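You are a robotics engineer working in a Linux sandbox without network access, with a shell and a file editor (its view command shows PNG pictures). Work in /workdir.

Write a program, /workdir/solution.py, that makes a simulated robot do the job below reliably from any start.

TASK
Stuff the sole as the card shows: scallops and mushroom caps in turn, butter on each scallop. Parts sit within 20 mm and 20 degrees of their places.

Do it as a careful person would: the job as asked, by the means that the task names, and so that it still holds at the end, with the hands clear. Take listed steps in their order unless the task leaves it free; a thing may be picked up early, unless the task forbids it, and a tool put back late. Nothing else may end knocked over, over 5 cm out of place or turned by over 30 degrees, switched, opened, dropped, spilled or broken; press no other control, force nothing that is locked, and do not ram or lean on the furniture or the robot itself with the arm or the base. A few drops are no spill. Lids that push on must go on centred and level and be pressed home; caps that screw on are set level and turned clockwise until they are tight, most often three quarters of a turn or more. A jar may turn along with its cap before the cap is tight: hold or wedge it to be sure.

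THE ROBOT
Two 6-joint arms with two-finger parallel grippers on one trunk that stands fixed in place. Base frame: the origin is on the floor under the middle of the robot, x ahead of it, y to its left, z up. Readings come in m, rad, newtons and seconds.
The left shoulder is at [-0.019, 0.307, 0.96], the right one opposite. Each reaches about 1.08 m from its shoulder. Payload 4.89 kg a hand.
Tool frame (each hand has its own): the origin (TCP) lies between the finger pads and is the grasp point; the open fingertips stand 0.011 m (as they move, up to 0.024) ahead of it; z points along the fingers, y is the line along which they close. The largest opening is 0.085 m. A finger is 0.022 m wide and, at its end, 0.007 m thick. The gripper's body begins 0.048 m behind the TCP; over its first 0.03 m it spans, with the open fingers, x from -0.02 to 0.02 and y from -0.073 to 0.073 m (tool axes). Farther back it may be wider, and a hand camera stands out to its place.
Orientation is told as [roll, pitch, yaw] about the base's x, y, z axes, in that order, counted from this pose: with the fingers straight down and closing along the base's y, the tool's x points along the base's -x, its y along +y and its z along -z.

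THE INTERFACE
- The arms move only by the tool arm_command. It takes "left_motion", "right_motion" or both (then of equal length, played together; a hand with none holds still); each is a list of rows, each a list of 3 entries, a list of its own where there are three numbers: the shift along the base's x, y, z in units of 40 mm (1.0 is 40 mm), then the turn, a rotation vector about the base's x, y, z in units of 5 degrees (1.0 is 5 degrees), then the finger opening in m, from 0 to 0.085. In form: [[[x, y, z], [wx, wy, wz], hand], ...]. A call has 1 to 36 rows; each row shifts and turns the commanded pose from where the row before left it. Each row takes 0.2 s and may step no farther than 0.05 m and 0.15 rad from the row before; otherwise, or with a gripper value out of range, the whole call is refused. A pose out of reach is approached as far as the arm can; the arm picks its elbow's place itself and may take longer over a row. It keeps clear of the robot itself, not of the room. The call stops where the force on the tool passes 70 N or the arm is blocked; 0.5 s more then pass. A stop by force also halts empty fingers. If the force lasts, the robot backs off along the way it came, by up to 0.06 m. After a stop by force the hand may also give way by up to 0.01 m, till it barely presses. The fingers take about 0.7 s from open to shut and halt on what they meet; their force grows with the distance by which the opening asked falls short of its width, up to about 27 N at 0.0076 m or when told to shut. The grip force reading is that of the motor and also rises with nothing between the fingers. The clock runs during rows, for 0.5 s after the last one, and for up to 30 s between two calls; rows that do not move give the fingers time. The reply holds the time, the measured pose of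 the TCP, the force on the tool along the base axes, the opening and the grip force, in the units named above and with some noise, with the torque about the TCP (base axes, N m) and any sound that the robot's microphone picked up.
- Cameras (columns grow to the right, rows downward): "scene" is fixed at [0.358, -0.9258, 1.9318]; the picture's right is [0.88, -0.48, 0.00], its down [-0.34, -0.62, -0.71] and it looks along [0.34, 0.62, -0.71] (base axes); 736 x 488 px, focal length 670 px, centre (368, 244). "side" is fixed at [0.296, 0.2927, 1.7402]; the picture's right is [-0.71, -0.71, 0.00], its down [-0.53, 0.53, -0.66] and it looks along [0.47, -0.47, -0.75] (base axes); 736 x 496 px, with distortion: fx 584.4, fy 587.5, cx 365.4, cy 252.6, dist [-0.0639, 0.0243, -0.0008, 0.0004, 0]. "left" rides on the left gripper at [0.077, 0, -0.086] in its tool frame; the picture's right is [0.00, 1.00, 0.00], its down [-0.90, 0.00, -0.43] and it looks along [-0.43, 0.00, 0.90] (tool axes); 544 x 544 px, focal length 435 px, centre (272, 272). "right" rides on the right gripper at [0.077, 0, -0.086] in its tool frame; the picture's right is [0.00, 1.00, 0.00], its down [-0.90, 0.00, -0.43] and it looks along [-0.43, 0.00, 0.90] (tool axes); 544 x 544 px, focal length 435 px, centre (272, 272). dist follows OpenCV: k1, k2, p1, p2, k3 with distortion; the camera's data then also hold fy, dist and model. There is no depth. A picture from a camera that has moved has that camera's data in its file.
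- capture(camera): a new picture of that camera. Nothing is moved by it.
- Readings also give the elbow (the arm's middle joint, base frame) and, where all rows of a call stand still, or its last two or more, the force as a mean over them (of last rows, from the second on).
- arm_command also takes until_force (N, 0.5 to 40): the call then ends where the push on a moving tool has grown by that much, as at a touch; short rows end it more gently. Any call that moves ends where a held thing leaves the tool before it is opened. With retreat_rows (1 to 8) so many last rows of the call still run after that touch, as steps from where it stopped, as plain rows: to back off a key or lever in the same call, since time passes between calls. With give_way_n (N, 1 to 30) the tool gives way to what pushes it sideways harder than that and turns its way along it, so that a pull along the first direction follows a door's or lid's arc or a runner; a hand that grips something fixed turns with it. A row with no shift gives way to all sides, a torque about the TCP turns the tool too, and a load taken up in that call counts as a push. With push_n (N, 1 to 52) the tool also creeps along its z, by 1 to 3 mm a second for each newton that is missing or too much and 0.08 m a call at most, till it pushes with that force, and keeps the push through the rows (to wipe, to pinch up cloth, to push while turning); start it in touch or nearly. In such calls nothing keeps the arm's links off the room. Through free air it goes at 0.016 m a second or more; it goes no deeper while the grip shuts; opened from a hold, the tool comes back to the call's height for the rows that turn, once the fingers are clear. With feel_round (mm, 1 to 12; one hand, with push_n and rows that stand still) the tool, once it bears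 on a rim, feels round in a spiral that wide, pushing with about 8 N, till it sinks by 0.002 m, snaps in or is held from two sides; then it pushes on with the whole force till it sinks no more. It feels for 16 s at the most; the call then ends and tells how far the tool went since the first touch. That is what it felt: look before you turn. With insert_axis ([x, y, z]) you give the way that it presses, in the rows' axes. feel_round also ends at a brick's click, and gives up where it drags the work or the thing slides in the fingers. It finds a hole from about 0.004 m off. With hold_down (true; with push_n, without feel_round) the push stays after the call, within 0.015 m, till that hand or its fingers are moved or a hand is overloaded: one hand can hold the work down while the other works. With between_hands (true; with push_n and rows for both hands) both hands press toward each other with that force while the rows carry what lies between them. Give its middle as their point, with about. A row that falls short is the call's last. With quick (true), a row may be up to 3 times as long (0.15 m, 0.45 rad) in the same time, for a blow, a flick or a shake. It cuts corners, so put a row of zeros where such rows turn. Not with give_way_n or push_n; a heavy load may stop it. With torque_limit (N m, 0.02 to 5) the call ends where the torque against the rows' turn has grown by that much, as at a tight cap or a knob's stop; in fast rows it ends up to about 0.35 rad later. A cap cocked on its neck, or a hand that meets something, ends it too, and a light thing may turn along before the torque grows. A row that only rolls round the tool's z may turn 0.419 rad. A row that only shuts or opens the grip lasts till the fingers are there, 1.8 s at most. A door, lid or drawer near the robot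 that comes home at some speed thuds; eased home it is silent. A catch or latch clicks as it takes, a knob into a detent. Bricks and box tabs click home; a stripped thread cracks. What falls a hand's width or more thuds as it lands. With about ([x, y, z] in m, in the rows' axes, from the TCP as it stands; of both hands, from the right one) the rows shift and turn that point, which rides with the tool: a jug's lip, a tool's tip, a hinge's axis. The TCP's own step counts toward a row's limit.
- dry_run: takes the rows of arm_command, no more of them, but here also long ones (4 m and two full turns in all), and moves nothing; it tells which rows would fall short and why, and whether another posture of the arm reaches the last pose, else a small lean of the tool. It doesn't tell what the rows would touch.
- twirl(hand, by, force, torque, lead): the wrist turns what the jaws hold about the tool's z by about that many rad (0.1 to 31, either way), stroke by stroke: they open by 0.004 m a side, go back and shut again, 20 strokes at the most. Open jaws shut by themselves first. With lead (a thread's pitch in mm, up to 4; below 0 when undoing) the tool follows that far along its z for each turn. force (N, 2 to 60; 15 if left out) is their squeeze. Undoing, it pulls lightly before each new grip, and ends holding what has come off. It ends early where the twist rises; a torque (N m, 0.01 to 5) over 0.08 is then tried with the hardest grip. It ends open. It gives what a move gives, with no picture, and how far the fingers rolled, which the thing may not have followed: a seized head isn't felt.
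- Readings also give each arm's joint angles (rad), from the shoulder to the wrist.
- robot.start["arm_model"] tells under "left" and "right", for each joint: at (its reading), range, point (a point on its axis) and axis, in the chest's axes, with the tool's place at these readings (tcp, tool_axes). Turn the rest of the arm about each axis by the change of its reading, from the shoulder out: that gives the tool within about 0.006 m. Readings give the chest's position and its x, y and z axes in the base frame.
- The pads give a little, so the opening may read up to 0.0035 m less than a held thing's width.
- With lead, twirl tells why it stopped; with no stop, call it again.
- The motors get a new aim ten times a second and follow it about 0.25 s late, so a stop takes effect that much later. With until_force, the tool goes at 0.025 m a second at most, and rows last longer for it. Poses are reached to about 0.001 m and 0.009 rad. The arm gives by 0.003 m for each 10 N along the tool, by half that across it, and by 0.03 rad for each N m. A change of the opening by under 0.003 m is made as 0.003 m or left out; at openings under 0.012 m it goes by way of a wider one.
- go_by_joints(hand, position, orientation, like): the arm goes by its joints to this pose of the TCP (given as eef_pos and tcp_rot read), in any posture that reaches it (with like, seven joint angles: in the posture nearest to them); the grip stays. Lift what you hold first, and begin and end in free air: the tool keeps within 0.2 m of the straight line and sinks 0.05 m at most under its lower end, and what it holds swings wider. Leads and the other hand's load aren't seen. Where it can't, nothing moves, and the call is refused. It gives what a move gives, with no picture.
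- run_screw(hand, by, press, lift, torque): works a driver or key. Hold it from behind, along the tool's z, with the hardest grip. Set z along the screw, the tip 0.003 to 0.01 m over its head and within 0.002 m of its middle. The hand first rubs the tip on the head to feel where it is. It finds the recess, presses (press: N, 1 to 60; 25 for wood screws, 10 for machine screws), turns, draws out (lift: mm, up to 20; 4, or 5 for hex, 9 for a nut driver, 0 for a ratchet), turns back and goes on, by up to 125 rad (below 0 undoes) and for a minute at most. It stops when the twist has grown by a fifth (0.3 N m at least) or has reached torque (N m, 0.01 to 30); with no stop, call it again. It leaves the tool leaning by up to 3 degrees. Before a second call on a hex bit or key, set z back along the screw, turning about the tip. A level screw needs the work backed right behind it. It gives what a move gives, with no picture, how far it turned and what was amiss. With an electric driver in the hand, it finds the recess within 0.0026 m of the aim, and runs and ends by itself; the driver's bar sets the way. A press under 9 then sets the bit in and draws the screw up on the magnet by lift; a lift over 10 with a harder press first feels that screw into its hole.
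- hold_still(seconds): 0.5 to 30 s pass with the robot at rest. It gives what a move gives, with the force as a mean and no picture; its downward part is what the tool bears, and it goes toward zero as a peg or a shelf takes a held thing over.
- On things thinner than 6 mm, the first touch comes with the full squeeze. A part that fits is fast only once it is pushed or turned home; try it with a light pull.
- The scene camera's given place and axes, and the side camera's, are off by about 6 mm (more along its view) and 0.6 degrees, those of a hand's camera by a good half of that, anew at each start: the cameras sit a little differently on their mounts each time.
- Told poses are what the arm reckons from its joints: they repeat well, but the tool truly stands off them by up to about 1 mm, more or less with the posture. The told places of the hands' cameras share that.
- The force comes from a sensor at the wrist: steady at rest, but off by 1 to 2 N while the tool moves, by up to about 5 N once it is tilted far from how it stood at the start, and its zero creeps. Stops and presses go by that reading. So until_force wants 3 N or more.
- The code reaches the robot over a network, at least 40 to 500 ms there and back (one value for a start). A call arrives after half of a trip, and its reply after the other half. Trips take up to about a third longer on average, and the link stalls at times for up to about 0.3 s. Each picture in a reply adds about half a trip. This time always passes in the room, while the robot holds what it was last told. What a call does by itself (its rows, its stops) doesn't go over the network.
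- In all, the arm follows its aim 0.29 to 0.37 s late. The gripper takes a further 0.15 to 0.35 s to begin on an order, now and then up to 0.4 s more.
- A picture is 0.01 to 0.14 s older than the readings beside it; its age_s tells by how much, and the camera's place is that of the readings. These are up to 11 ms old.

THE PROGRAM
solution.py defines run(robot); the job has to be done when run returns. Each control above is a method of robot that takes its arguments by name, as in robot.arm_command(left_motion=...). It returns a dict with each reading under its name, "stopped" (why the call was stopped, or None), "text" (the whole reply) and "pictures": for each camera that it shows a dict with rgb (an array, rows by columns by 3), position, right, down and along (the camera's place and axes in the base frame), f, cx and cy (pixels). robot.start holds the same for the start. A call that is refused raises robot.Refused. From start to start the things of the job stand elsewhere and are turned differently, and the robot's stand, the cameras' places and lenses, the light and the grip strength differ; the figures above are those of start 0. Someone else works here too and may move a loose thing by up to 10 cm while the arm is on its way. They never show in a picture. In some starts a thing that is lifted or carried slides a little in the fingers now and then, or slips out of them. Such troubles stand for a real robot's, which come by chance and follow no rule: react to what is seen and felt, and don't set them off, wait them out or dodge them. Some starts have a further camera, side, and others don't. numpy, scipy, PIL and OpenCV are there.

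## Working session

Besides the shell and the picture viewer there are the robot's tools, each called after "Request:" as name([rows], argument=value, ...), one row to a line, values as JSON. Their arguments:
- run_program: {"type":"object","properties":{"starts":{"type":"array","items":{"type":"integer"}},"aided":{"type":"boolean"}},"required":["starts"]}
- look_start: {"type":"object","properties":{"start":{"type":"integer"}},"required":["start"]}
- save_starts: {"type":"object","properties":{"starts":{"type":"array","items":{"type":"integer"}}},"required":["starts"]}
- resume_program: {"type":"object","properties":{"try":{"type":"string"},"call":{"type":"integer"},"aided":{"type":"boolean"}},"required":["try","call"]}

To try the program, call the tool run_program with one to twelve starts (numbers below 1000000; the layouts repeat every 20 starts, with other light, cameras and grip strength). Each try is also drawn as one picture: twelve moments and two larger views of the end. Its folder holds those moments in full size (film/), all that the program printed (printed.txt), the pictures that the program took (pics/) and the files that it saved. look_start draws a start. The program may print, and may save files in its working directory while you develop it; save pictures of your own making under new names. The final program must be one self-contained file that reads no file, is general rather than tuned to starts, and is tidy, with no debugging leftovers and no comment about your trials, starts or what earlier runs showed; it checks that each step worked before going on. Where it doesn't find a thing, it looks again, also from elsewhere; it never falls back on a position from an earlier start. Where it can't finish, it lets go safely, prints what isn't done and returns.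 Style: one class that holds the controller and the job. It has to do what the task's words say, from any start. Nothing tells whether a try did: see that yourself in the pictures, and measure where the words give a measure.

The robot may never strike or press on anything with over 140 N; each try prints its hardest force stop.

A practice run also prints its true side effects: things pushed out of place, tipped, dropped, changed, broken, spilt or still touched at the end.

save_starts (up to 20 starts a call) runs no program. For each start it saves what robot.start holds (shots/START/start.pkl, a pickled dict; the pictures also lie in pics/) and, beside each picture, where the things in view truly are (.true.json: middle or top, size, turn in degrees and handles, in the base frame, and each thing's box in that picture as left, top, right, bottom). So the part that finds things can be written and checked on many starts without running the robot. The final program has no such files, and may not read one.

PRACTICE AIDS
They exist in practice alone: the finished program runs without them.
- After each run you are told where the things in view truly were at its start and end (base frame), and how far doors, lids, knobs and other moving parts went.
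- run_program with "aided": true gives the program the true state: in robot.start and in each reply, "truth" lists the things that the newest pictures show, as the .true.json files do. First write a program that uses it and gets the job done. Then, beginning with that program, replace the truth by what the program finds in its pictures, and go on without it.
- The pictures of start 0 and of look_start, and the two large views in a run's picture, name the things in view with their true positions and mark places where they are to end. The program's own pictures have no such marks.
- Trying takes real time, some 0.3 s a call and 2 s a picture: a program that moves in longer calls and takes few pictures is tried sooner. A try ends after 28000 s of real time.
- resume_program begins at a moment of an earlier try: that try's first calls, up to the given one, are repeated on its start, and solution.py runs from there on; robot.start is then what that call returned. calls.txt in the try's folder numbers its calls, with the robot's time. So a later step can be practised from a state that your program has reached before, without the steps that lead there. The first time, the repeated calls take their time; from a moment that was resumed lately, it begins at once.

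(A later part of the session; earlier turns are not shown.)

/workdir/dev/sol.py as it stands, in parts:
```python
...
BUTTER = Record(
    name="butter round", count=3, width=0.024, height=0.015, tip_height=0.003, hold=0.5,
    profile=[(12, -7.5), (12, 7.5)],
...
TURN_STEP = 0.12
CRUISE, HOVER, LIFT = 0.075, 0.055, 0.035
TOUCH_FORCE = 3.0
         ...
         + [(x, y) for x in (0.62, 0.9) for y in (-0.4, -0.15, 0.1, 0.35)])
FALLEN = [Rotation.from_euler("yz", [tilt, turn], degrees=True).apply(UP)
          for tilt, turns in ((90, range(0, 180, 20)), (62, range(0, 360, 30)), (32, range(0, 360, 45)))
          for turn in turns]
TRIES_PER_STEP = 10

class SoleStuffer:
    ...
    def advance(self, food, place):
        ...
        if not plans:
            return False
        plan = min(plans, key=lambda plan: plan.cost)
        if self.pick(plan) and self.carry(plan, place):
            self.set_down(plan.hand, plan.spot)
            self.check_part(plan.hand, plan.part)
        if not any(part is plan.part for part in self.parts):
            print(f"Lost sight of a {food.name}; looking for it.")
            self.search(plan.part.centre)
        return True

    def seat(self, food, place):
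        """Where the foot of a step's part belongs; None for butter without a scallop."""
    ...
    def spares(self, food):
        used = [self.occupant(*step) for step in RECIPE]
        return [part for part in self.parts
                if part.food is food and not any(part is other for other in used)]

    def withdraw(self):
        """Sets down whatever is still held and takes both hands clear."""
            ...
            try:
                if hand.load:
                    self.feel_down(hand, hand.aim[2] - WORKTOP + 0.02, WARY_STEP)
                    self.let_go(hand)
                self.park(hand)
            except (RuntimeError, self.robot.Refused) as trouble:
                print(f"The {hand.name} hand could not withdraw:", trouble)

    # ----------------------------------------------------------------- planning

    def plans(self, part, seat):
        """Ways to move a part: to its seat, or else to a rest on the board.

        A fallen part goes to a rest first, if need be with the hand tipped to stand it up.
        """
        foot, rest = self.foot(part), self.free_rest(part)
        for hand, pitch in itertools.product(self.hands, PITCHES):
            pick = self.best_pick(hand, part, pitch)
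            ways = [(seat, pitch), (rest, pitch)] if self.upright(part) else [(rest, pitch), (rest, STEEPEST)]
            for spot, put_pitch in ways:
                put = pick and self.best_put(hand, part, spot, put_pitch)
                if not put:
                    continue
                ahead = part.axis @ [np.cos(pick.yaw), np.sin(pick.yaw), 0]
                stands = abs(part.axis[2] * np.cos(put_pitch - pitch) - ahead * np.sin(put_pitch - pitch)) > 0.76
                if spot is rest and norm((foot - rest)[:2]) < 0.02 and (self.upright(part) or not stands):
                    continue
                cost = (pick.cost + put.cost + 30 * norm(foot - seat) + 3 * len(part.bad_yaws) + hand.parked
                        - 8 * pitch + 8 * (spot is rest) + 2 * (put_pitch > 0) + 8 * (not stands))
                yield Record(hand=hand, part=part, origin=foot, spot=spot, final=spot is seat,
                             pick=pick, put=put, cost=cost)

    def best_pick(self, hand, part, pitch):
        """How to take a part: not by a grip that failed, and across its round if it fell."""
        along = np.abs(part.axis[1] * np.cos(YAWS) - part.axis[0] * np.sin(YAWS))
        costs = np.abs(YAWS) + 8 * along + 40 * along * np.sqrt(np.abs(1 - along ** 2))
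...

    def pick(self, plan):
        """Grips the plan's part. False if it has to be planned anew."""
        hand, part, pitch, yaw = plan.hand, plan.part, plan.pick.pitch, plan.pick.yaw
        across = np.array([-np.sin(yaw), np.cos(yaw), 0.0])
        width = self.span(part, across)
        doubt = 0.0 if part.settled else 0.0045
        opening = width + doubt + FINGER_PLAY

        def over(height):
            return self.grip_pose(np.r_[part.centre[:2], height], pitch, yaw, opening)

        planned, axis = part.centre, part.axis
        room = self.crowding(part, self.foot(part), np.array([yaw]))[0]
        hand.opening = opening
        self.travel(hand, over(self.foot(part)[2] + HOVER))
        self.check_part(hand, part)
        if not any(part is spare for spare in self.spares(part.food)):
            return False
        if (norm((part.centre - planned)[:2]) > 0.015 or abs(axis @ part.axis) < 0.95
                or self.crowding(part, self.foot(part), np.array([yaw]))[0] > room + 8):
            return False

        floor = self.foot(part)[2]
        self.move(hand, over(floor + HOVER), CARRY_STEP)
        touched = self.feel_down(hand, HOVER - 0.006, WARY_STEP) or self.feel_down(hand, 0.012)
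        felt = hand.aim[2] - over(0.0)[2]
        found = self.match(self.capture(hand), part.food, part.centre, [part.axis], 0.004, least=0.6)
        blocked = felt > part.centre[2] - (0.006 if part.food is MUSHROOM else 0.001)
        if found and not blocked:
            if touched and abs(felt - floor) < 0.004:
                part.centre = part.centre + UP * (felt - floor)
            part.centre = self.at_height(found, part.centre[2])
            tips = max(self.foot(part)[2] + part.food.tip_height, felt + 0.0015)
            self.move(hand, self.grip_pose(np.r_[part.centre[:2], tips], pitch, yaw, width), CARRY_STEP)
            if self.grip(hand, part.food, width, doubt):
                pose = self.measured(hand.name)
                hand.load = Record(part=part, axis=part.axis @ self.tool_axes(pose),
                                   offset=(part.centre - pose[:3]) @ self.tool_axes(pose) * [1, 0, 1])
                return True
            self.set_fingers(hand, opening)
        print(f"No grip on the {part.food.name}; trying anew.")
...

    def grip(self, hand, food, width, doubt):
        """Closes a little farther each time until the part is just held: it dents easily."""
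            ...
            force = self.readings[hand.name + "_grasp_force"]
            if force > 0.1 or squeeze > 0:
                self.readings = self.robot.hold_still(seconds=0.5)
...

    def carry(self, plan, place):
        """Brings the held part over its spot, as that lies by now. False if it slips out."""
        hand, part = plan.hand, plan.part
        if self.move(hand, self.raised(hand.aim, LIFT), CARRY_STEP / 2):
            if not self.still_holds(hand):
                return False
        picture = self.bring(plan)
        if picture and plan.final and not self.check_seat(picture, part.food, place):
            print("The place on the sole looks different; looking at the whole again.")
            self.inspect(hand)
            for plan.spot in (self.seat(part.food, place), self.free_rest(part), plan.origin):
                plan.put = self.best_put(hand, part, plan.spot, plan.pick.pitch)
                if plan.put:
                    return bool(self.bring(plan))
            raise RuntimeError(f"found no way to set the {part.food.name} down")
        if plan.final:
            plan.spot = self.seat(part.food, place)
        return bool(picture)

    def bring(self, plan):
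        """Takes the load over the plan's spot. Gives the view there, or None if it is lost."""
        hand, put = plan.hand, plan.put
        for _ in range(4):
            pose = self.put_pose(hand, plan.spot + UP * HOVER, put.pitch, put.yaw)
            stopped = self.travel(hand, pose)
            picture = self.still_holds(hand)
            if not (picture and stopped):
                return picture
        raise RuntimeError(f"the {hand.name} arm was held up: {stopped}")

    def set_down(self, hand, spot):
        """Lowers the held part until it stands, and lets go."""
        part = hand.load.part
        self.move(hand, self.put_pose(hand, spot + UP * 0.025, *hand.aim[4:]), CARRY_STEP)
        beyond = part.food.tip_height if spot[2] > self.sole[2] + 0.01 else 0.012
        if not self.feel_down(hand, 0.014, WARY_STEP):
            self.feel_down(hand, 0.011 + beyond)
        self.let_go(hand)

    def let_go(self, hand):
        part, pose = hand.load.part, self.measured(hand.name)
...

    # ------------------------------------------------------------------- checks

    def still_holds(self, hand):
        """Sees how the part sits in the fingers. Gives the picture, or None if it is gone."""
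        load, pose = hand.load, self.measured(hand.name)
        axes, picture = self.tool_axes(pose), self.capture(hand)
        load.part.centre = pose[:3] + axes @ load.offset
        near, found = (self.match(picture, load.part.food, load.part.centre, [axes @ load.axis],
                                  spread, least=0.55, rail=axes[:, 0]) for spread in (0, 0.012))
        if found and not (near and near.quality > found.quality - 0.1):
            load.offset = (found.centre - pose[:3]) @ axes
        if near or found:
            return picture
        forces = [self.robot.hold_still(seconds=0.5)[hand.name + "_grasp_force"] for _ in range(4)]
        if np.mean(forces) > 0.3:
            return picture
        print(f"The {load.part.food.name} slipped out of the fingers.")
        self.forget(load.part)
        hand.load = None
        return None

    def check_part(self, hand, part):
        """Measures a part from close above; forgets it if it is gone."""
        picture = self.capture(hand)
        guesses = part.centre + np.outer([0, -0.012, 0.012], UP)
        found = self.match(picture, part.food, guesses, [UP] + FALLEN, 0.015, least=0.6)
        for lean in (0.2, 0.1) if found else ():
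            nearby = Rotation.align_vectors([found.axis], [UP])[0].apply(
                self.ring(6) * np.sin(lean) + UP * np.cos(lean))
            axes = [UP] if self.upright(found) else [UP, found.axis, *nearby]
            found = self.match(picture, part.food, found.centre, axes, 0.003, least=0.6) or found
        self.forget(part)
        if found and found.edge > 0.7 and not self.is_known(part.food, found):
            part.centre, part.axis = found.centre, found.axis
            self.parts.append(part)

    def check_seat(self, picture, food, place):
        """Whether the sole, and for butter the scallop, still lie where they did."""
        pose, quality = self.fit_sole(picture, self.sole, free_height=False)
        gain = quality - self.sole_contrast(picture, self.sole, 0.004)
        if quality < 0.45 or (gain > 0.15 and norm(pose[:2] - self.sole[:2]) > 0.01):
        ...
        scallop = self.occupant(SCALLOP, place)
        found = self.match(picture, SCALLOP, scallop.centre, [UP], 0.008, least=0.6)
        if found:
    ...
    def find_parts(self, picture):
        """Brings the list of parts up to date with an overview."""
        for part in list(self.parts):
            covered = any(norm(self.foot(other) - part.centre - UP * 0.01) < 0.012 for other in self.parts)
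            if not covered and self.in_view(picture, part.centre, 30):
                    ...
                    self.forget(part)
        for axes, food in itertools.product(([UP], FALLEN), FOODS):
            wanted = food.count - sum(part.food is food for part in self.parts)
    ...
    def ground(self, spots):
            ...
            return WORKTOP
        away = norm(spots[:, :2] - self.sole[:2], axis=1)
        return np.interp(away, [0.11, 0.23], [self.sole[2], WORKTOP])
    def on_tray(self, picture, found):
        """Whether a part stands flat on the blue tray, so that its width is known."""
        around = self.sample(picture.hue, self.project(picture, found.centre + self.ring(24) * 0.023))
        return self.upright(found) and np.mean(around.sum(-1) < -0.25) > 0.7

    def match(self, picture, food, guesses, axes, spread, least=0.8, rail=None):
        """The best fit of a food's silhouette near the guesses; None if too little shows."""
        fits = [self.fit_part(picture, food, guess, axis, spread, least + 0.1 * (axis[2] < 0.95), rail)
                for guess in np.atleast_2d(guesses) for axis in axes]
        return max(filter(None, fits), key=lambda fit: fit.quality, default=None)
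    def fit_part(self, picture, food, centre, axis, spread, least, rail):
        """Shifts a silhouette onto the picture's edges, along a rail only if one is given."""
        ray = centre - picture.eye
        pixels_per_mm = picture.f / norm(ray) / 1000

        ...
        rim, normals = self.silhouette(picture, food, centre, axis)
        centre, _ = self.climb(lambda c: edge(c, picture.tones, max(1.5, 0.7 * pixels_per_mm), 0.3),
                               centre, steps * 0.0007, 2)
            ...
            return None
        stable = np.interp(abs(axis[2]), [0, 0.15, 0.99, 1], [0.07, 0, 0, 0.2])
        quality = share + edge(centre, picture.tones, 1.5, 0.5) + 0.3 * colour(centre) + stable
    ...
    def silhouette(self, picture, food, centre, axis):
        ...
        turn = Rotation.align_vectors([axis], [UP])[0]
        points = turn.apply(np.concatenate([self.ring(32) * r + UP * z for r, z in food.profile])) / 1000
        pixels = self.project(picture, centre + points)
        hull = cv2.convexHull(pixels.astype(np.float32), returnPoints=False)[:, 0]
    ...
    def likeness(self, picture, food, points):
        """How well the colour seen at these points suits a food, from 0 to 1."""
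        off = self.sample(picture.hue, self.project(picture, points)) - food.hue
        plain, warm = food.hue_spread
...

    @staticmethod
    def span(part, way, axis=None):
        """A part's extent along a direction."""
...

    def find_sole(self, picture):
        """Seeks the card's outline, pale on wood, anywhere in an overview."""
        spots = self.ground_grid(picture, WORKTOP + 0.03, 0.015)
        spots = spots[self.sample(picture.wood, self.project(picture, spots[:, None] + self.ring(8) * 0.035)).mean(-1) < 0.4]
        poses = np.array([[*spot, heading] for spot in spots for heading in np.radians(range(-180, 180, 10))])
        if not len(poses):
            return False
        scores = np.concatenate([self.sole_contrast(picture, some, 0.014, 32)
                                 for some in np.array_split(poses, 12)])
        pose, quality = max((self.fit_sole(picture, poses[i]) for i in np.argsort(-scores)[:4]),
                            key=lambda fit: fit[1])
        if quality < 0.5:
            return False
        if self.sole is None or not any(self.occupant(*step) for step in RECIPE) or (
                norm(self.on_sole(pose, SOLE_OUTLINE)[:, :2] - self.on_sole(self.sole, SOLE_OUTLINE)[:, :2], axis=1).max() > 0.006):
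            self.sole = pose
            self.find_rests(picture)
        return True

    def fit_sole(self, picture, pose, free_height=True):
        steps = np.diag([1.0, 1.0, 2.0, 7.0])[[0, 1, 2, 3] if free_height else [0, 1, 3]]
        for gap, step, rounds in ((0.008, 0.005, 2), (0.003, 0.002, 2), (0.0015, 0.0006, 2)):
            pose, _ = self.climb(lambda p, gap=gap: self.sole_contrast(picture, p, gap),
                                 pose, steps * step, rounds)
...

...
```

View /workdir/runs/012_start205/film.png

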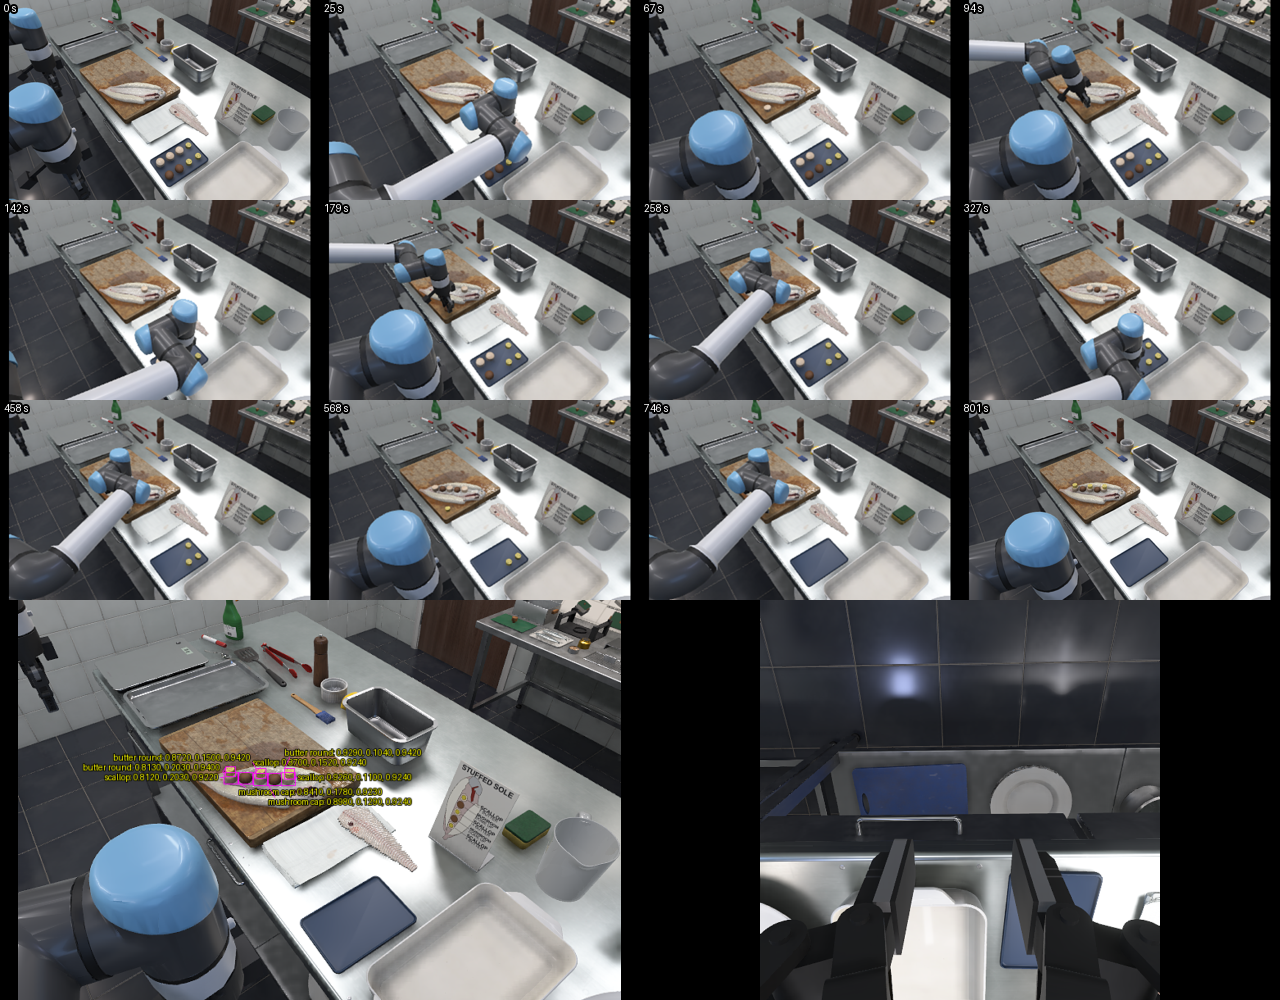

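```bash
cd /workdir && grep -nE "\[92[0-9]\.[0-9], 1[01][0-9]|\[93[0-9]\.[0-9], 1[01][0-9]" runs/012_start205/log.txt | grep -v find_parts | sed 's/ right / r /; s/ left / l /; s/\.0\([],]\)/\1/g' | cut -c1-170; cd dev; cat > t2.py <<'EOF'
from t5 import *
ims=[]; X=np.array([.926,.110,.924])
for j,h,pic,raw,l in replay('../runs/012_start205'):
    if h.name=='left' and norm(pic.eye-X)<.23 and int(l.split()[0])>100 and np.all(abs(j.project(pic,X)-272)<230):
        r=j.match(pic,SCALLOP,X,[UP],.008,least=.55)
        ims.append(crop(j,pic,raw,X,[(SCALLOP,X,UP)]+([(SCALLOP,r.centre,UP)] if r else []),txt=l.split()[0]+(' %s'%(j.at_height(r,.924)*1000).round() if r else '')))
mont(ims[:6],6,'/tmp/m.png')
EOF
python3 t2.py
```

```text
23:92 pick plan(left s[795.4, 51.7, 912.4] -> [927.5, 105.2, 912.4] pick -12/0 put [-12. -40.] cost 7.2) => True  (0.6s)
26:101 feel_down l 0.0140 0.0025 => False [922.4, 109.5, 950.9] (0.0s)
27:105 feel_down l 0.0230 => True [922.4, 109.5, 940.5] (0.0s)
28:110 check_part l s[926.3, 106.1, 923.6] => None s[928.8, 104.4, 921.9] (0.6s)
118:588 pick plan(left b[795.8, 49.3, 908.4] -> [928.8, 104.4, 932.4] pick -12/0 put [-12. -30.] cost 7.4) => True  (0.7s)
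121:597 feel_down l 0.0140 0.0025 => False [925.2, 107.1, 970.8] (0.0s)
122:601 feel_down l 0.0140 => True [925.2, 107.1, 958.9] (0.0s)
123:606 check_part l b[929.5, 103.1, 939.1] => None b[930.2, 103.9, 940.4] (0.6s)
```

View /tmp/m.png

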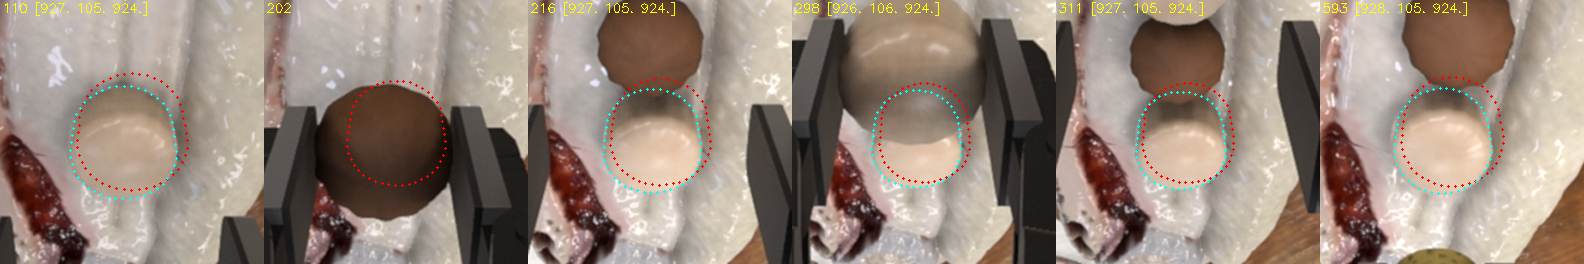

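```bash
cd /workdir/dev; cat > t2.py <<'EOF'
from t5 import *
ims=[]
for d,X,B,t0 in(('205',[.926,.110,.924],[.929,.104,.942],600),('2',[.781,.007,.924],[.778,.006,.942],290)):
  X=np.array(X);B=np.array(B); L=[]
  for j,h,pic,raw,l in replay('../runs/012_start'+d):
    if norm(pic.eye-X)<.5 and int(l.split()[0])>t0 and np.all(abs(j.project(pic,X)-272)<230):
        half=int(435*.04/norm(pic.eye-X))
        L.append(crop(j,pic,raw,X,[(SCALLOP,X,UP),(BUTTER,B,UP)],half,130/half,txt=l.split()[0]))
  ims+=L[:1]+L[-3::2]
mont(ims,6,'/tmp/m.png')
EOF
python3 t2.py
```

```text
(no output)
```

View /tmp/m.png

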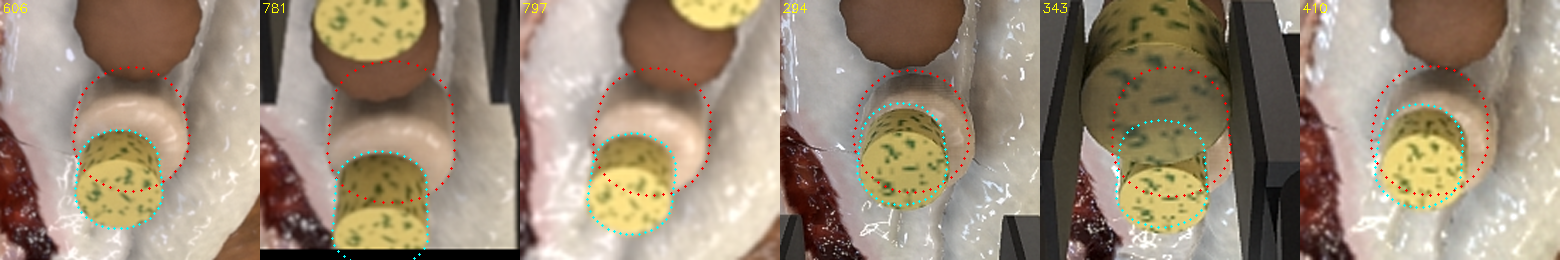

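```bash
cd /workdir/dev && cp sol.py sol_v1.py && python3 - <<'EOF'
from ed import *
rep('height=0.015, tip_height=0.003','height=0.015, tip_height=0.004')
rep("CRUISE, HOVER, LIFT = 0.075, 0.055, 0.035","CRUISE, HOVER = 0.075, 0.055")
between("FALLEN = [","TRIES_PER_STEP",'''FALLEN = [Rotation.from_euler("yz", [tilt, turn], degrees=True).apply(UP)
          for tilt, full, step in ((90, 180, 20), (62, 360, 30), (32, 360, 45))
          for turn in range(0, full, step)]
''')
between("        if self.pick(plan) and self.carry(plan, place):","    def seat(",'''        if self.pick(plan) and self.carry(plan, place):
            self.set_down(plan.hand, plan.spot)
        if not self.among(plan.part, self.parts) and len(self.parts) < len(RECIPE):
            print(f"A {food.name} is not where it was; looking for it.")
            self.search(plan.part.centre)
        return True

''')
between("        return [part for part in self.parts\n","    def withdraw(",'''        return [part for part in self.parts if part.food is food and not self.among(part, used)]

    @staticmethod
    def among(part, parts):
        return any(part is other for other in parts)

''')
between("    def plans(","    def best_pick(",'''    def plans(self, part, seat):
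        """Ways to move a part: to its seat, or else to a rest on the board.

        A fallen part goes to a rest first, if need be with the hand tipped to stand it up.
        """
        foot, rest = self.foot(part), self.free_rest(part)
        resting = rest is not None and norm((foot - rest)[:2]) < 0.02
        for hand, pitch in itertools.product(self.hands, PITCHES):
            pick = self.best_pick(hand, part, pitch)
            if not pick:
                continue
            cost = (pick.cost + 30 * norm(foot - seat) + 3 * len(part.bad_yaws)
                    + hand.parked - 8 * pitch)
            direct = (seat, pitch, 0) if self.upright(part) else (rest, STEEPEST, 10)
            for spot, put_pitch, detour in (direct, (rest, pitch, 8)):
                put = self.best_put(hand, part, spot, put_pitch)
                tipped = Rotation.from_euler("zy", [-pick.yaw, put_pitch - pitch])
                stands = abs(tipped.apply(part.axis)[2]) > 0.76
                idle = spot is rest and resting and (self.upright(part) or not stands)
                if put and not idle:
                    yield Record(hand=hand, part=part, origin=foot, spot=spot,
                                 final=spot is seat, pick=pick, put=put,
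                                 cost=cost + put.cost + detour + 8 * (not stands))

''')
between("    def pick(","    def grip(",'''    def pick(self, plan):
        """Grips the plan's part. False if it has to be planned anew."""
        hand, part, pitch, yaw = plan.hand, plan.part, plan.pick.pitch, plan.pick.yaw
        across = np.array([-np.sin(yaw), np.cos(yaw), 0.0])
        doubt = 0.0 if part.settled else 0.0045
        opening = self.span(part, across) + doubt + FINGER_PLAY

        def hover():
            return self.grip_pose(self.foot(part) + UP * HOVER, pitch, yaw, opening)

        def crowding():
            return self.crowding(part, self.foot(part), np.array([yaw]))[0]

        planned = Record(centre=part.centre, axis=part.axis, crowding=crowding())
        self.travel(hand, hover(), opening)
        self.check_part(hand, part)
        if (not self.among(part, self.spares(part.food))
                or norm((part.centre - planned.centre)[:2]) > 0.015
                or abs(planned.axis @ part.axis) < 0.95
                or crowding() > planned.crowding + 8):
            return False

        width = self.span(part, across)
        if (self.move(hand, hover()) and self.straddle(hand, part, width)
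                and self.grip(hand, part.food, width, doubt)):
            pose = self.measured(hand.name)
            axes = self.tool_axes(pose)
            hand.load = Record(part=part, axis=part.axis @ axes,
                               offset=(part.centre - pose[:3]) @ axes * [1, 0, 1])
            return True
        print(f"No grip on the {part.food.name}; looking again.")
        part.bad_yaws.append(yaw)
        self.set_fingers(hand, opening)
        self.move(hand, hover(), CARRY_STEP)
        self.search(part.centre)
        return False

    def straddle(self, hand, part, width):
        """Feels down beside a part, then centres the fingers on it. False if that fails."""
        pitch, yaw = hand.aim[4:]
        top = hand.aim[2]
        touched = self.feel_down(hand, HOVER - 0.027, WARY_STEP) or self.feel_down(hand, 0.033)
        over_foot = HOVER - (top - hand.aim[2])
        felt = self.foot(part)[2] + over_foot
        if felt > part.centre[2] - (0.006 if part.food is MUSHROOM else 0.001):
            return False
        found = self.match(self.capture(hand), part.food, part.centre, [part.axis], 0.008, 0.6)
        if not found:
            return False
        on_floor = touched and abs(over_foot) < 0.005
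        part.centre = self.at_height(found, part.centre[2] + (over_foot if on_floor else 0))
        tips = max(self.foot(part)[2] + part.food.tip_height, felt + 0.0015)
        return self.move(hand, self.grip_pose(np.r_[part.centre[:2], tips], pitch, yaw, width))

''')
between("    def carry(","    # ------------------------------------------------------------------- checks",'''    def carry(self, plan, place):
        """Brings the held part over its spot, as that lies by now. False if it slips out."""
        hand, part = plan.hand, plan.part

        def bring():
            pose = self.put_pose(hand, plan.spot + UP * HOVER, plan.put.pitch, plan.put.yaw)
            return self.haul(hand, pose) and self.still_holds(hand)

        lifted = self.haul(hand, self.raised(hand.aim, HOVER), CARRY_STEP / 2)
        picture = lifted and self.still_holds(hand) and bring()
        if not (picture and plan.final):
            return bool(picture)
        if self.check_seat(picture, part.food, place):
            plan.spot = self.seat(part.food, place)
            return True
        print("The place on the sole looks different; looking at the whole again.")
        self.inspect(hand)
        for spot in (self.seat(part.food, place), self.free_rest(part), plan.origin):
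            put = self.best_put(hand, part, spot, plan.pick.pitch)
            if put:
                plan.spot, plan.put = spot, put
                return bool(bring())
        raise RuntimeError(f"found no way to set the {part.food.name} down")

    def haul(self, hand, pose, step=CARRY_STEP):
        """Moves a hand that holds a part. False if the part slips out on the way."""
        for _ in range(5):
            if self.move(hand, pose, step):
                return True
            if not self.still_holds(hand):
                return False
        raise RuntimeError(f"the {hand.name} hand cannot get there with its load")

    def set_down(self, hand, spot):
        """Lowers the held part until it stands, lets go and sees how it stands."""
        part = hand.load.part
        if not self.haul(hand, self.put_pose(hand, spot + UP * 0.025, *hand.aim[4:])):
            return
        on_scallop = spot[2] > self.sole[2] + 0.01
        if not self.feel_down(hand, 0.012, WARY_STEP):
            self.feel_down(hand, 0.013 + (0.001 if on_scallop else 0.012))
        self.let_go(hand)
        self.check_part(hand, part, height_felt=True)

    def let_go(self, hand):
        """Opens the fingers a little and lifts them off the part."""
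        part, pose = hand.load.part, self.measured(hand.name)
        part.centre = pose[:3] + self.tool_axes(pose) @ hand.load.offset
        part.bad_yaws = []
        tipping = pose[4] > STEEPEST / 2
        self.set_fingers(hand, hand.opening + (0.012 if tipping else 0.005))
        hand.load = None
        self.move(hand, self.raised(hand.aim, 0.025), CARRY_STEP / 2)
        hand.opening = part.food.width + 2 * FINGER_PLAY
        self.move(hand, self.raised(hand.aim, HOVER - 0.028), CARRY_STEP)
        if tipping:
            self.move(hand, self.grip_pose(part.centre + UP * HOVER, 0, pose[5], hand.opening))

''')
between("    def still_holds(","    def check_seat(",'''    def still_holds(self, hand):
        """Sees how the part sits in the fingers. Gives the picture, or None if it is gone."""
        load, part, pose = hand.load, hand.load.part, self.measured(hand.name)
        axes, picture = self.tool_axes(pose), self.capture(hand)
        part.centre = pose[:3] + axes @ load.offset
        kept, slid = (self.match(picture, part.food, part.centre, [axes @ load.axis],
                                 spread, 0.55, rail=axes[:, 0]) for spread in (0, 0.012))
        if slid and not (kept and kept.quality > slid.quality - 0.1):
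            load.offset = (slid.centre - pose[:3]) @ axes
        if kept or slid or np.mean([self.grip_force(hand) for _ in range(6)]) > 0.3:
            return picture
        print(f"The {part.food.name} slipped out of the fingers.")
        self.forget(part)
        hand.load = None
        return None

    def grip_force(self, hand):
        return self.robot.hold_still(seconds=0.5)[hand.name + "_grasp_force"]

    def check_part(self, hand, part, height_felt=False):
        """Measures a part from close above; forgets it if it is gone."""
        picture = self.capture(hand)
        guesses = part.centre + np.outer([0, -0.012, 0.012], UP)
        found = self.match(picture, part.food, guesses, [UP] + FALLEN, 0.015, 0.6)
        for lean in (0.2, 0.1) if found else ():
            cone = self.ring(6) * np.sin(lean) + UP * np.cos(lean)
            nearby = Rotation.align_vectors([found.axis], [UP])[0].apply(cone)
            axes = [UP] if self.upright(found) else [UP, found.axis, *nearby]
            found = self.match(picture, part.food, found.centre, axes, 0.003, 0.6) or found
        self.forget(part)
        if found and found.edge > 0.7 and not self.is_known(part.food, found):
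            if height_felt and abs(found.centre[2] - part.centre[2]) < 0.005:
                found.centre = self.at_height(found, part.centre[2])
            part.centre, part.axis = found.centre, found.axis
            part.settled = part.settled and self.upright(part)
            self.parts.append(part)

''')
between("            if force > 0.1 or squeeze > 0:","        return False\n\n    def carry",'''            if force > 0.1 and force + self.grip_force(hand) >= 2 * food.hold:
                return True
''')
rep("[UP], 0.008, least=0.6)","[UP], 0.008, 0.6)")
between("        for part in list(self.parts):\n            covered","        for axes, food in itertools",'''        held = [hand.load.part for hand in self.hands if hand.load]
        feet = [self.foot(part) for part in self.parts]
        for part in self.parts:
            covered = any(norm(foot - part.centre - UP * 0.01) < 0.012 for foot in feet)
            if covered or self.among(part, held) or not self.in_view(picture, part.centre, 30):
                continue
            if not self.match(picture, part.food, part.centre, [part.axis], 0.004, 0.6):
                self.forget(part)
''')
rep('''        around = self.sample(picture.hue, self.project(picture, found.centre + self.ring(24) * 0.023))
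''','''        around = self.seen_at(picture, picture.hue, found.centre + self.ring(24) * 0.023)
''')
rep('''        fits = [self.fit_part(picture, food, guess, axis, spread, least + 0.1 * (axis[2] < 0.95), rail)
                for guess''','''        fits = [self.fit_part(picture, food, guess, axis, spread, least, rail)
                for guess''')
rep('''        ray = centre - picture.eye
        pixels_per_mm''','''        if axis[2] < 0.95:
            least += 0.1
        ray = centre - picture.eye
        pixels_per_mm''')
between("        centre, _ = self.climb(lambda c: edge(c, picture.tones","        stable = np.interp",'''        gap = max(1.5, 0.7 * pixels_per_mm)
        centre, _ = self.climb(lambda c: edge(c, picture.tones, gap, 0.3), centre, steps * 7e-4, 2)
        centre, _ = self.climb(lambda c: edge(c, picture.rgb, 1, 40), centre, steps * 3e-4, 3)
        share = edge(centre, picture.tones, 2, 0.1)
        likeliest = max(colour(centre, kind=kind) for kind in FOODS)
        if share < least or colour(centre) < max(0.15, likeliest):
            return None
''')
rep('''        points = turn.apply(np.concatenate([self.ring(32) * r + UP * z for r, z in food.profile])) / 1000
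''','''        rings = [self.ring(32) * radius + UP * height for radius, height in food.profile]
        points = turn.apply(np.concatenate(rings)) / 1000
''')
rep("self.sample(picture.hue, self.project(picture, points)) - food.hue","self.seen_at(picture, picture.hue, points) - food.hue")
between("    def find_sole(","    def fit_sole(",'''    def find_sole(self, picture):
        """Seeks the card's outline, pale on wood, anywhere in an overview."""
        spots = self.ground_grid(picture, WORKTOP + 0.035, 0.015)
        wood = self.seen_at(picture, picture.wood, spots[:, None] + self.ring(8) * 0.035)
        poses = np.array([[*spot, heading] for spot in spots[wood.mean(-1) < 0.4]
                          for heading in np.radians(range(-180, 180, 10))])
        if not len(poses):
            return False
        scores = np.concatenate([self.sole_contrast(picture, some, 0.014, 32)
                                 for some in np.array_split(poses, 12)])
        pose, quality = max((self.fit_sole(picture, poses[i]) for i in np.argsort(-scores)[:4]),
                            key=lambda fit: fit[1])
        if quality < 0.5:
            return False
        if any(self.occupant(*step) for step in RECIPE):
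            ends = np.array([[-2, 0], [2, 0]]) * PLACE_PITCH
            shift = self.on_sole(pose, ends) - self.on_sole(self.sole, ends)
            if norm(shift[:, :2], axis=1).max() < 0.008:
                return True
        self.sole = pose
        self.find_rests(picture)
        return True

''')
rep('''        contrast = (self.sample(picture.wood, self.project(picture, outside))
                    - self.sample(picture.wood, self.project(picture, inside)))
''','''        contrast = (self.seen_at(picture, picture.wood, outside)
                    - self.seen_at(picture, picture.wood, inside))
''')
between("        bare = self.sample(picture.wood","    @staticmethod\n    def on_sole",'''        bare = self.seen_at(picture, picture.wood, spots[:, None] + disc).mean(-1)
        far = np.max([norm((spots - hand.shoulder)[:, :2], axis=1) for hand in self.hands], 0)
        usable = (bare > 0.7) & (far < 0.96)
        self.rests = list(spots[usable][np.argsort((2 * far - bare)[usable])])

''')
rep('''        return np.stack([x + cos * along - sin * aside, y + sin * along + cos * aside, z + 0 * along], -1)
''','''        x, y = x + cos * along - sin * aside, y + sin * along + cos * aside
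        return np.stack(np.broadcast_arrays(x, y, z), -1)
''')
between("        if not hand.load:\n            hand.opening = WIDE_OPEN","    def capture(",'''        if hand.load:
            self.move(hand, pose, CARRY_STEP)
        else:
            self.travel(hand, pose, WIDE_OPEN)
        return self.capture(hand)

''')
rep('''            eye=np.array(shot["position"]), axes=np.array([shot["right"], shot["down"], shot["along"]]),
''','''            eye=np.array(shot["position"]),
            axes=np.array([shot["right"], shot["down"], shot["along"]]),
''')
between("        x, y = np.moveaxis(self.project(picture, points) - picture.middle","    def ground_grid(",'''        pixels = self.project(picture, points) - picture.middle
        between = picture.f * (0.31 if picture.opening > 0.08 else 0.0)
        above = picture.f * 0.12
        clear = (pixels[..., 1] < above - margin) | (np.abs(pixels[..., 0]) < between - margin)
        return clear & np.all(np.abs(pixels) < picture.middle - margin, -1)

''')
between("    @staticmethod\n    def sample(","    @staticmethod\n    def ring(",'''    def seen_at(self, picture, image, points):
        """The values of one of a picture's maps where it shows these points."""
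        return self.sample(image, self.project(picture, points))

    @staticmethod
    def sample(image, pixels):
        """An image's values at pixel places given in an array of any shape."""
        flat = pixels.reshape(-1, 2).astype(np.float32) - 0.5
        table = np.resize(flat, (len(flat) // 1024 + 1, 1024, 2))
        values = cv2.remap(image, table, None, cv2.INTER_LINEAR, borderMode=cv2.BORDER_REPLICATE)
        values = values.reshape(-1, *image.shape[2:])[:len(flat)]
        return values.reshape(pixels.shape[:-1] + image.shape[2:])

    @staticmethod
    def climb(score, start, steps, rounds, extent=2):
        """Maximises a score on a grid of the steps that is halved each round."""
        counts = itertools.product(range(-extent, extent + 1), repeat=len(steps))
        grid = np.array(list(counts)) @ steps
        for level in range(rounds):
            trials = start + grid / 2 ** level
            scores = score(trials)
            start = trials[scores.argmax()]
        return start, scores.max()

''')
rep('''        return np.transpose([np.interp(marks, lengths, np.r_[column, column[0]]) for column in points.T])
''','''        closed = np.vstack([points, points[0]])
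        return np.transpose([np.interp(marks, lengths, column) for column in closed.T])
''')
rep('''        return norm(wrist - hand.offset * hinge - hand.wrist * link / norm(link)) < hand.length - slack
''','''        stretch = norm(wrist - hand.offset * hinge - hand.wrist * link / norm(link))
        return stretch < hand.length - slack
''')
between("    def park(","    def set_fingers(",'''    def park(self, hand):
        if not hand.parked:
            self.rise(hand)
            self.move(hand, np.r_[hand.shoulder + [0.45, 0.0, 0.2], 0, 0, 0])
            hand.parked = True

    def rise(self, hand):
        """Lifts a hand straight up if it is down among the parts."""
        lacking = self.ground(hand.aim) + HOVER - hand.aim[2]
        if lacking > 0:
            self.move(hand, self.raised(hand.aim, lacking + 0.02), CARRY_STEP)

    def travel(self, hand, pose, opening):
        """Takes an empty hand to a pose, with the other arm out of the way."""
        for other in self.hands:
            if other is not hand:
                self.park(other)
        self.rise(hand)
        hand.parked, hand.opening = False, opening
        self.move(hand, pose)

    def move(self, hand, pose, step=FREE_STEP):
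        """Goes to a pose, arching over what lies between as high as the arm reaches.

        False if the hand falls short, or if its load is felt to leave it.
        """
        for height in (CRUISE, HOVER, HOVER / 2):
            path = self.line(hand.aim, pose, step)
            ramps = [end[2] + norm(path[:, :2] - end[:2], axis=1) for end in (hand.aim, pose)]
            arch = np.minimum(self.ground(path) + height, np.minimum(*ramps))
            path[:, 2] = np.maximum(path[:, 2], arch)
            if self.follow(hand, [*path, pose]) and hand.load:
                return False
            if np.array_equal(hand.aim, pose):
                return True
        return False

    def feel_down(self, hand, depth, step=FEEL_STEP):
        """Sinks by at most this depth. True if the hand touched something."""
        start = hand.aim
        stopped = self.follow(hand, self.line(start, self.raised(start, -depth), step),
                              until_force=TOUCH_FORCE)
        if stopped and "row's line" in stopped:
            hand.aim = self.raised(start, hand.aim[2] - start[2])
        return bool(stopped)

''')
between("        for first in range(0, len(rows), 36):","def run(robot):",'''        for first in range(0, len(rows), MOST_ROWS):
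            motion = {hand.name + "_motion": rows[first:first + MOST_ROWS]}
            self.readings = self.robot.arm_command(**motion, **options)
            stopped, reached = self.readings["stopped"], self.measured(hand.name)
            hand.aim = poses[:first + MOST_ROWS][-1]
            if stopped or norm(reached[:3] - hand.aim[:3]) > 0.004:
                hand.aim = reached
                break
        if stopped and not options and "left the tool" not in stopped:
            raise RuntimeError(f"the {hand.name} arm was held up: {stopped}")
        return stopped


''')
rep("away = norm(spots[:, :2] - self.sole[:2], axis=1)","away = norm(spots[..., :2] - self.sole[:2], axis=-1)")
done()
EOF
awk 'length>100 {print FNR": "$0}' sol.py; python3 -m pyflakes sol.py 2>&1 | head; wc -l sol.py
cat > fault.py <<'EOF'


class Faulty(Logged):
    """Drops parts on the way, and doubts the seat once."""
    def __init__(s,robot):
        super().__init__(robot)
        s.rng=np.random.default_rng(int(np.asarray(robot.start['pictures']['scene']['rgb']).sum())%99991+SEED)
        s.n=0; s.drops=set(s.rng.choice(9,DROPS,replace=False)); s.m=0; s.doubt=s.rng.integers(8)
    def check_seat(s,*a):
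        s.m+=1
        return super().check_seat(*a) and s.m-1!=s.doubt
    def follow(s,hand,poses,**o):
        if hand.load and not o and norm(poses[-1][:2]-hand.aim[:2])>.08 and poses[-1][2]<1.05 and hand.aim[2]<1.05:
            s.n+=1
            if s.n-1 in s.drops:
                k=int(np.clip(s.rng.uniform(-.2,1.1)*len(poses),1,len(poses)-2)); w=hand.opening
                super().follow(hand,poses[:k]); hand.opening=w+.005
                super().follow(hand,[hand.aim,poses[k],poses[k+1],poses[k+1]]); LOG.append('DROP %s at %s'%(hand.load.part.food.name,_f(hand.aim[:3])))
                hand.opening=w; super().follow(hand,[hand.aim]); return 'the held thing left the tool'
        return super().follow(hand,poses,**o)
SEED=0; DROPS=3
EOF
cat sol.py wrap.py fault.py > ../solution.py
```

```text
python3.13: No module named pyflakes
910 sol.py
```

Request:
run_program(starts=[222,230,236,243], aided=true)

```text
start 222: the program ran to its end; ended at 0 s after 0 calls; force stops 0; side effects: none; picture: runs/013_start222/film.png
truly, at the start (base frame, m): scallop middle [0.609, -0.37, 0.884], turned -89.0 degrees; mushroom cap middle [0.61, -0.432, 0.884], turned -89.0 degrees; scallop middle [0.657, -0.369, 0.884], turned -89.0 degrees; mushroom cap middle [0.658, -0.431, 0.884], turned -89.0 degrees; scallop middle [0.705, -0.369, 0.884], turned -89.0 degrees; butter round middle [0.706, -0.431, 0.881], turned -89.0 degrees; butter round middle [0.753, -0.368, 0.881], turned -89.0 degrees; butter round middle [0.754, -0.43, 0.881], turned -89.0 degrees; stuffing tray middle [0.682, -0.4, 0.874], turned -89.0 degrees; boned sole middle [0.738, 0.028, 0.91]; oven dish middle [0.77, -0.6, 0.895], turned 0.0 degrees; wooden chopping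 board middle [0.764, 0.159, 0.886], turned -87.0 degrees
truly, at the end (base frame, m): scallop middle [0.609, -0.37, 0.884], turned -89.0 degrees; mushroom cap middle [0.61, -0.432, 0.884], turned -89.0 degrees; scallop middle [0.657, -0.369, 0.884], turned -89.0 degrees; mushroom cap middle [0.658, -0.431, 0.884], turned -89.0 degrees; scallop middle [0.705, -0.369, 0.884], turned -89.0 degrees; butter round middle [0.706, -0.431, 0.881], turned -89.0 degrees; butter round middle [0.753, -0.368, 0.881], turned -89.0 degrees; butter round middle [0.754, -0.43, 0.881], turned -89.0 degrees; stuffing tray middle [0.682, -0.4, 0.874], turned -89.0 degrees; boned sole middle [0.738, 0.028, 0.91]; oven dish middle [0.77, -0.6, 0.895], turned 0.0 degrees; wooden chopping board middle [0.764, 0.159, 0.886], turned -87.0 degrees
], 0, 0, 0])
    ~~~~~~~~~^^^^^^^^^^^^^^^^^^^^^^^^^^^^^^^^^^^^^^^^^^^^^^^^^^^^^^^^
  File "solution.py", line 865, in move
    if self.follow(hand, [*path, pose]) and hand.load:
       ~~~~~~~~~~~^^^^^^^^^^^^^^^^^^^^^
  File "solution.py", line 965, in follow
    return super().follow(hand,poses,**o)
           ~~~~~~~~~~~~~~^^^^^^^^^^^^^^^^
  File "solution.py", line 931, in g
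    r=f(s,*a,**k); R=s.readings; x=''
  File "solution.py", line 896, in follow
    for first in range(0, len(rows), MOST_ROWS):
                                     ^^^^^^^^^
NameError: name 'MOST_ROWS' is not defined

start 230: the program ran to its end; ended at 0 s after 0 calls; force stops 0; side effects: none; picture: runs/013_start230/film.png
truly, at the start (base frame, m): scallop middle [0.619, -0.311, 0.884], turned -92.0 degrees; mushroom cap middle [0.617, -0.373, 0.884], turned -92.0 degrees; scallop middle [0.667, -0.312, 0.884], turned -92.0 degrees; mushroom cap middle [0.665, -0.374, 0.884], turned -92.0 degrees; scallop middle [0.715, -0.314, 0.884], turned -92.0 degrees; butter round middle [0.713, -0.376, 0.881], turned -92.0 degrees; butter round middle [0.763, -0.315, 0.881], turned -92.0 degrees; butter round middle [0.761, -0.377, 0.881], turned -92.0 degrees; stuffing tray middle [0.69, -0.344, 0.874], turned -92.0 degrees; oven dish middle [0.77, -0.55, 0.895], turned 0.0 degrees
truly, at the end (base frame, m): scallop middle [0.619, -0.311, 0.884], turned -92.0 degrees; mushroom cap middle [0.617, -0.373, 0.884], turned -92.0 degrees; scallop middle [0.667, -0.312, 0.884], turned -92.0 degrees; mushroom cap middle [0.665, -0.374, 0.884], turned -92.0 degrees; scallop middle [0.715, -0.314, 0.884], turned -92.0 degrees; butter round middle [0.713, -0.376, 0.881], turned -92.0 degrees; butter round middle [0.763, -0.315, 0.881], turned -92.0 degrees; butter round middle [0.761, -0.377, 0.881], turned -92.0 degrees; stuffing tray middle [0.69, -0.344, 0.874], turned -92.0 degrees; oven dish middle [0.77, -0.55, 0.895], turned 0.0 degrees
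], 0, 0, 0])
    ~~~~~~~~~^^^^^^^^^^^^^^^^^^^^^^^^^^^^^^^^^^^^^^^^^^^^^^^^^^^^^^^^
  File "solution.py", line 865, in move
    if self.follow(hand, [*path, pose]) and hand.load:
       ~~~~~~~~~~~^^^^^^^^^^^^^^^^^^^^^
  File "solution.py", line 965, in follow
    return super().follow(hand,poses,**o)
           ~~~~~~~~~~~~~~^^^^^^^^^^^^^^^^
  File "solution.py", line 931, in g
    r=f(s,*a,**k); R=s.readings; x=''
  File "solution.py", line 896, in follow
    for first in range(0, len(rows), MOST_ROWS):
                                     ^^^^^^^^^
NameError: name 'MOST_ROWS' is not defined

start 236: the program ran to its end; ended at 0 s after 0 calls; force stops 0; side effects: none; picture: runs/013_start236/film.png
truly, at the start (base frame, m): scallop middle [0.608, -0.369, 0.884], turned -90.0 degrees; mushroom cap middle [0.608, -0.431, 0.884], turned -90.0 degrees; scallop middle [0.656, -0.369, 0.884], turned -90.0 degrees; mushroom cap middle [0.656, -0.431, 0.884], turned -90.0 degrees; scallop middle [0.704, -0.369, 0.884], turned -90.0 degrees; butter round middle [0.704, -0.431, 0.881], turned -90.0 degrees; butter round middle [0.752, -0.369, 0.881], turned -90.0 degrees; butter round middle [0.752, -0.431, 0.881], turned -90.0 degrees; boned sole middle [0.738, 0.028, 0.91]; wooden chopping board middle [0.764, 0.159, 0.886], turned -87.0 degrees; stuffing tray middle [0.68, -0.4, 0.874], turned -90.0 degrees; white kitchen towel middle [0.767, -0.18, 0.874], its own corners [[0.62, -0.242, 0.876], [0.62, -0.117, 0.873], [0.63, -0.115, 0.88], [0.627, -0.236, 0.877]], 18% lying open
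truly, at the end (base frame, m): scallop middle [0.608, -0.369, 0.884], turned -90.0 degrees; mushroom cap middle [0.608, -0.431, 0.884], turned -90.0 degrees; scallop middle [0.656, -0.369, 0.884], turned -90.0 degrees; mushroom cap middle [0.656, -0.431, 0.884], turned -90.0 degrees; scallop middle [0.704, -0.369, 0.884], turned -90.0 degrees; butter round middle [0.704, -0.431, 0.881], turned -90.0 degrees; butter round middle [0.752, -0.369, 0.881], turned -90.0 degrees; butter round middle [0.752, -0.431, 0.881], turned -90.0 degrees; boned sole middle [0.738, 0.028, 0.91]; wooden chopping board middle [0.764, 0.159, 0.886], turned -87.0 degrees; stuffing tray middle [0.68, -0.4, 0.874], turned -90.0 degrees; white kitchen towel middle [0.767, -0.18, 0.874], its own corners [[0.62, -0.242, 0.876], [0.62, -0.117, 0.873], [0.63, -0.115, 0.88], [0.627, -0.236, 0.877]], 18% lying open
], 0, 0, 0])
    ~~~~~~~~~^^^^^^^^^^^^^^^^^^^^^^^^^^^^^^^^^^^^^^^^^^^^^^^^^^^^^^^^
  File "solution.py", line 865, in move
    if self.follow(hand, [*path, pose]) and hand.load:
       ~~~~~~~~~~~^^^^^^^^^^^^^^^^^^^^^
  File "solution.py", line 965, in follow
    return super().follow(hand,poses,**o)
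           ~~~~~~~~~~~~~~^^^^^^^^^^^^^^^^
  File "solution.py", line 931, in g
    r=f(s,*a,**k); R=s.readings; x=''
  File "solution.py", line 896, in follow
    for first in range(0, len(rows), MOST_ROWS):
                                     ^^^^^^^^^
NameError: name 'MOST_ROWS' is not defined

start 243: the program ran to its end; ended at 0 s after 0 calls; force stops 0; side effects: none; picture: runs/013_start243/film.png
truly, at the start (base frame, m): scallop middle [0.608, -0.219, 0.884], turned -90.0 degrees; mushroom cap middle [0.608, -0.281, 0.884], turned -90.0 degrees; scallop middle [0.656, -0.219, 0.884], turned -90.0 degrees; mushroom cap middle [0.656, -0.281, 0.884], turned -90.0 degrees; scallop middle [0.704, -0.219, 0.884], turned -90.0 degrees; butter round middle [0.704, -0.281, 0.881], turned -90.0 degrees; butter round middle [0.752, -0.219, 0.881], turned -90.0 degrees; butter round middle [0.752, -0.281, 0.881], turned -90.0 degrees; stuffing tray middle [0.68, -0.25, 0.874], turned -90.0 degrees; boned sole middle [0.738, 0.179, 0.91]; oven dish middle [0.77, -0.45, 0.895], turned 0.0 degrees
truly, at the end (base frame, m): scallop middle [0.608, -0.219, 0.884], turned -90.0 degrees; mushroom cap middle [0.608, -0.281, 0.884], turned -90.0 degrees; scallop middle [0.656, -0.219, 0.884], turned -90.0 degrees; mushroom cap middle [0.656, -0.281, 0.884], turned -90.0 degrees; scallop middle [0.704, -0.219, 0.884], turned -90.0 degrees; butter round middle [0.704, -0.281, 0.881], turned -90.0 degrees; butter round middle [0.752, -0.219, 0.881], turned -90.0 degrees; butter round middle [0.752, -0.281, 0.881], turned -90.0 degrees; stuffing tray middle [0.68, -0.25, 0.874], turned -90.0 degrees; boned sole middle [0.738, 0.179, 0.91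]; oven dish middle [0.77, -0.45, 0.895], turned 0.0 degrees
], 0, 0, 0])
    ~~~~~~~~~^^^^^^^^^^^^^^^^^^^^^^^^^^^^^^^^^^^^^^^^^^^^^^^^^^^^^^^^
  File "solution.py", line 865, in move
    if self.follow(hand, [*path, pose]) and hand.load:
       ~~~~~~~~~~~^^^^^^^^^^^^^^^^^^^^^
  File "solution.py", line 965, in follow
    return super().follow(hand,poses,**o)
           ~~~~~~~~~~~~~~^^^^^^^^^^^^^^^^
  File "solution.py", line 931, in g
    r=f(s,*a,**k); R=s.readings; x=''
  File "solution.py", line 896, in follow
    for first in range(0, len(rows), MOST_ROWS):
                                     ^^^^^^^^^
NameError: name 'MOST_ROWS' is not defined
```

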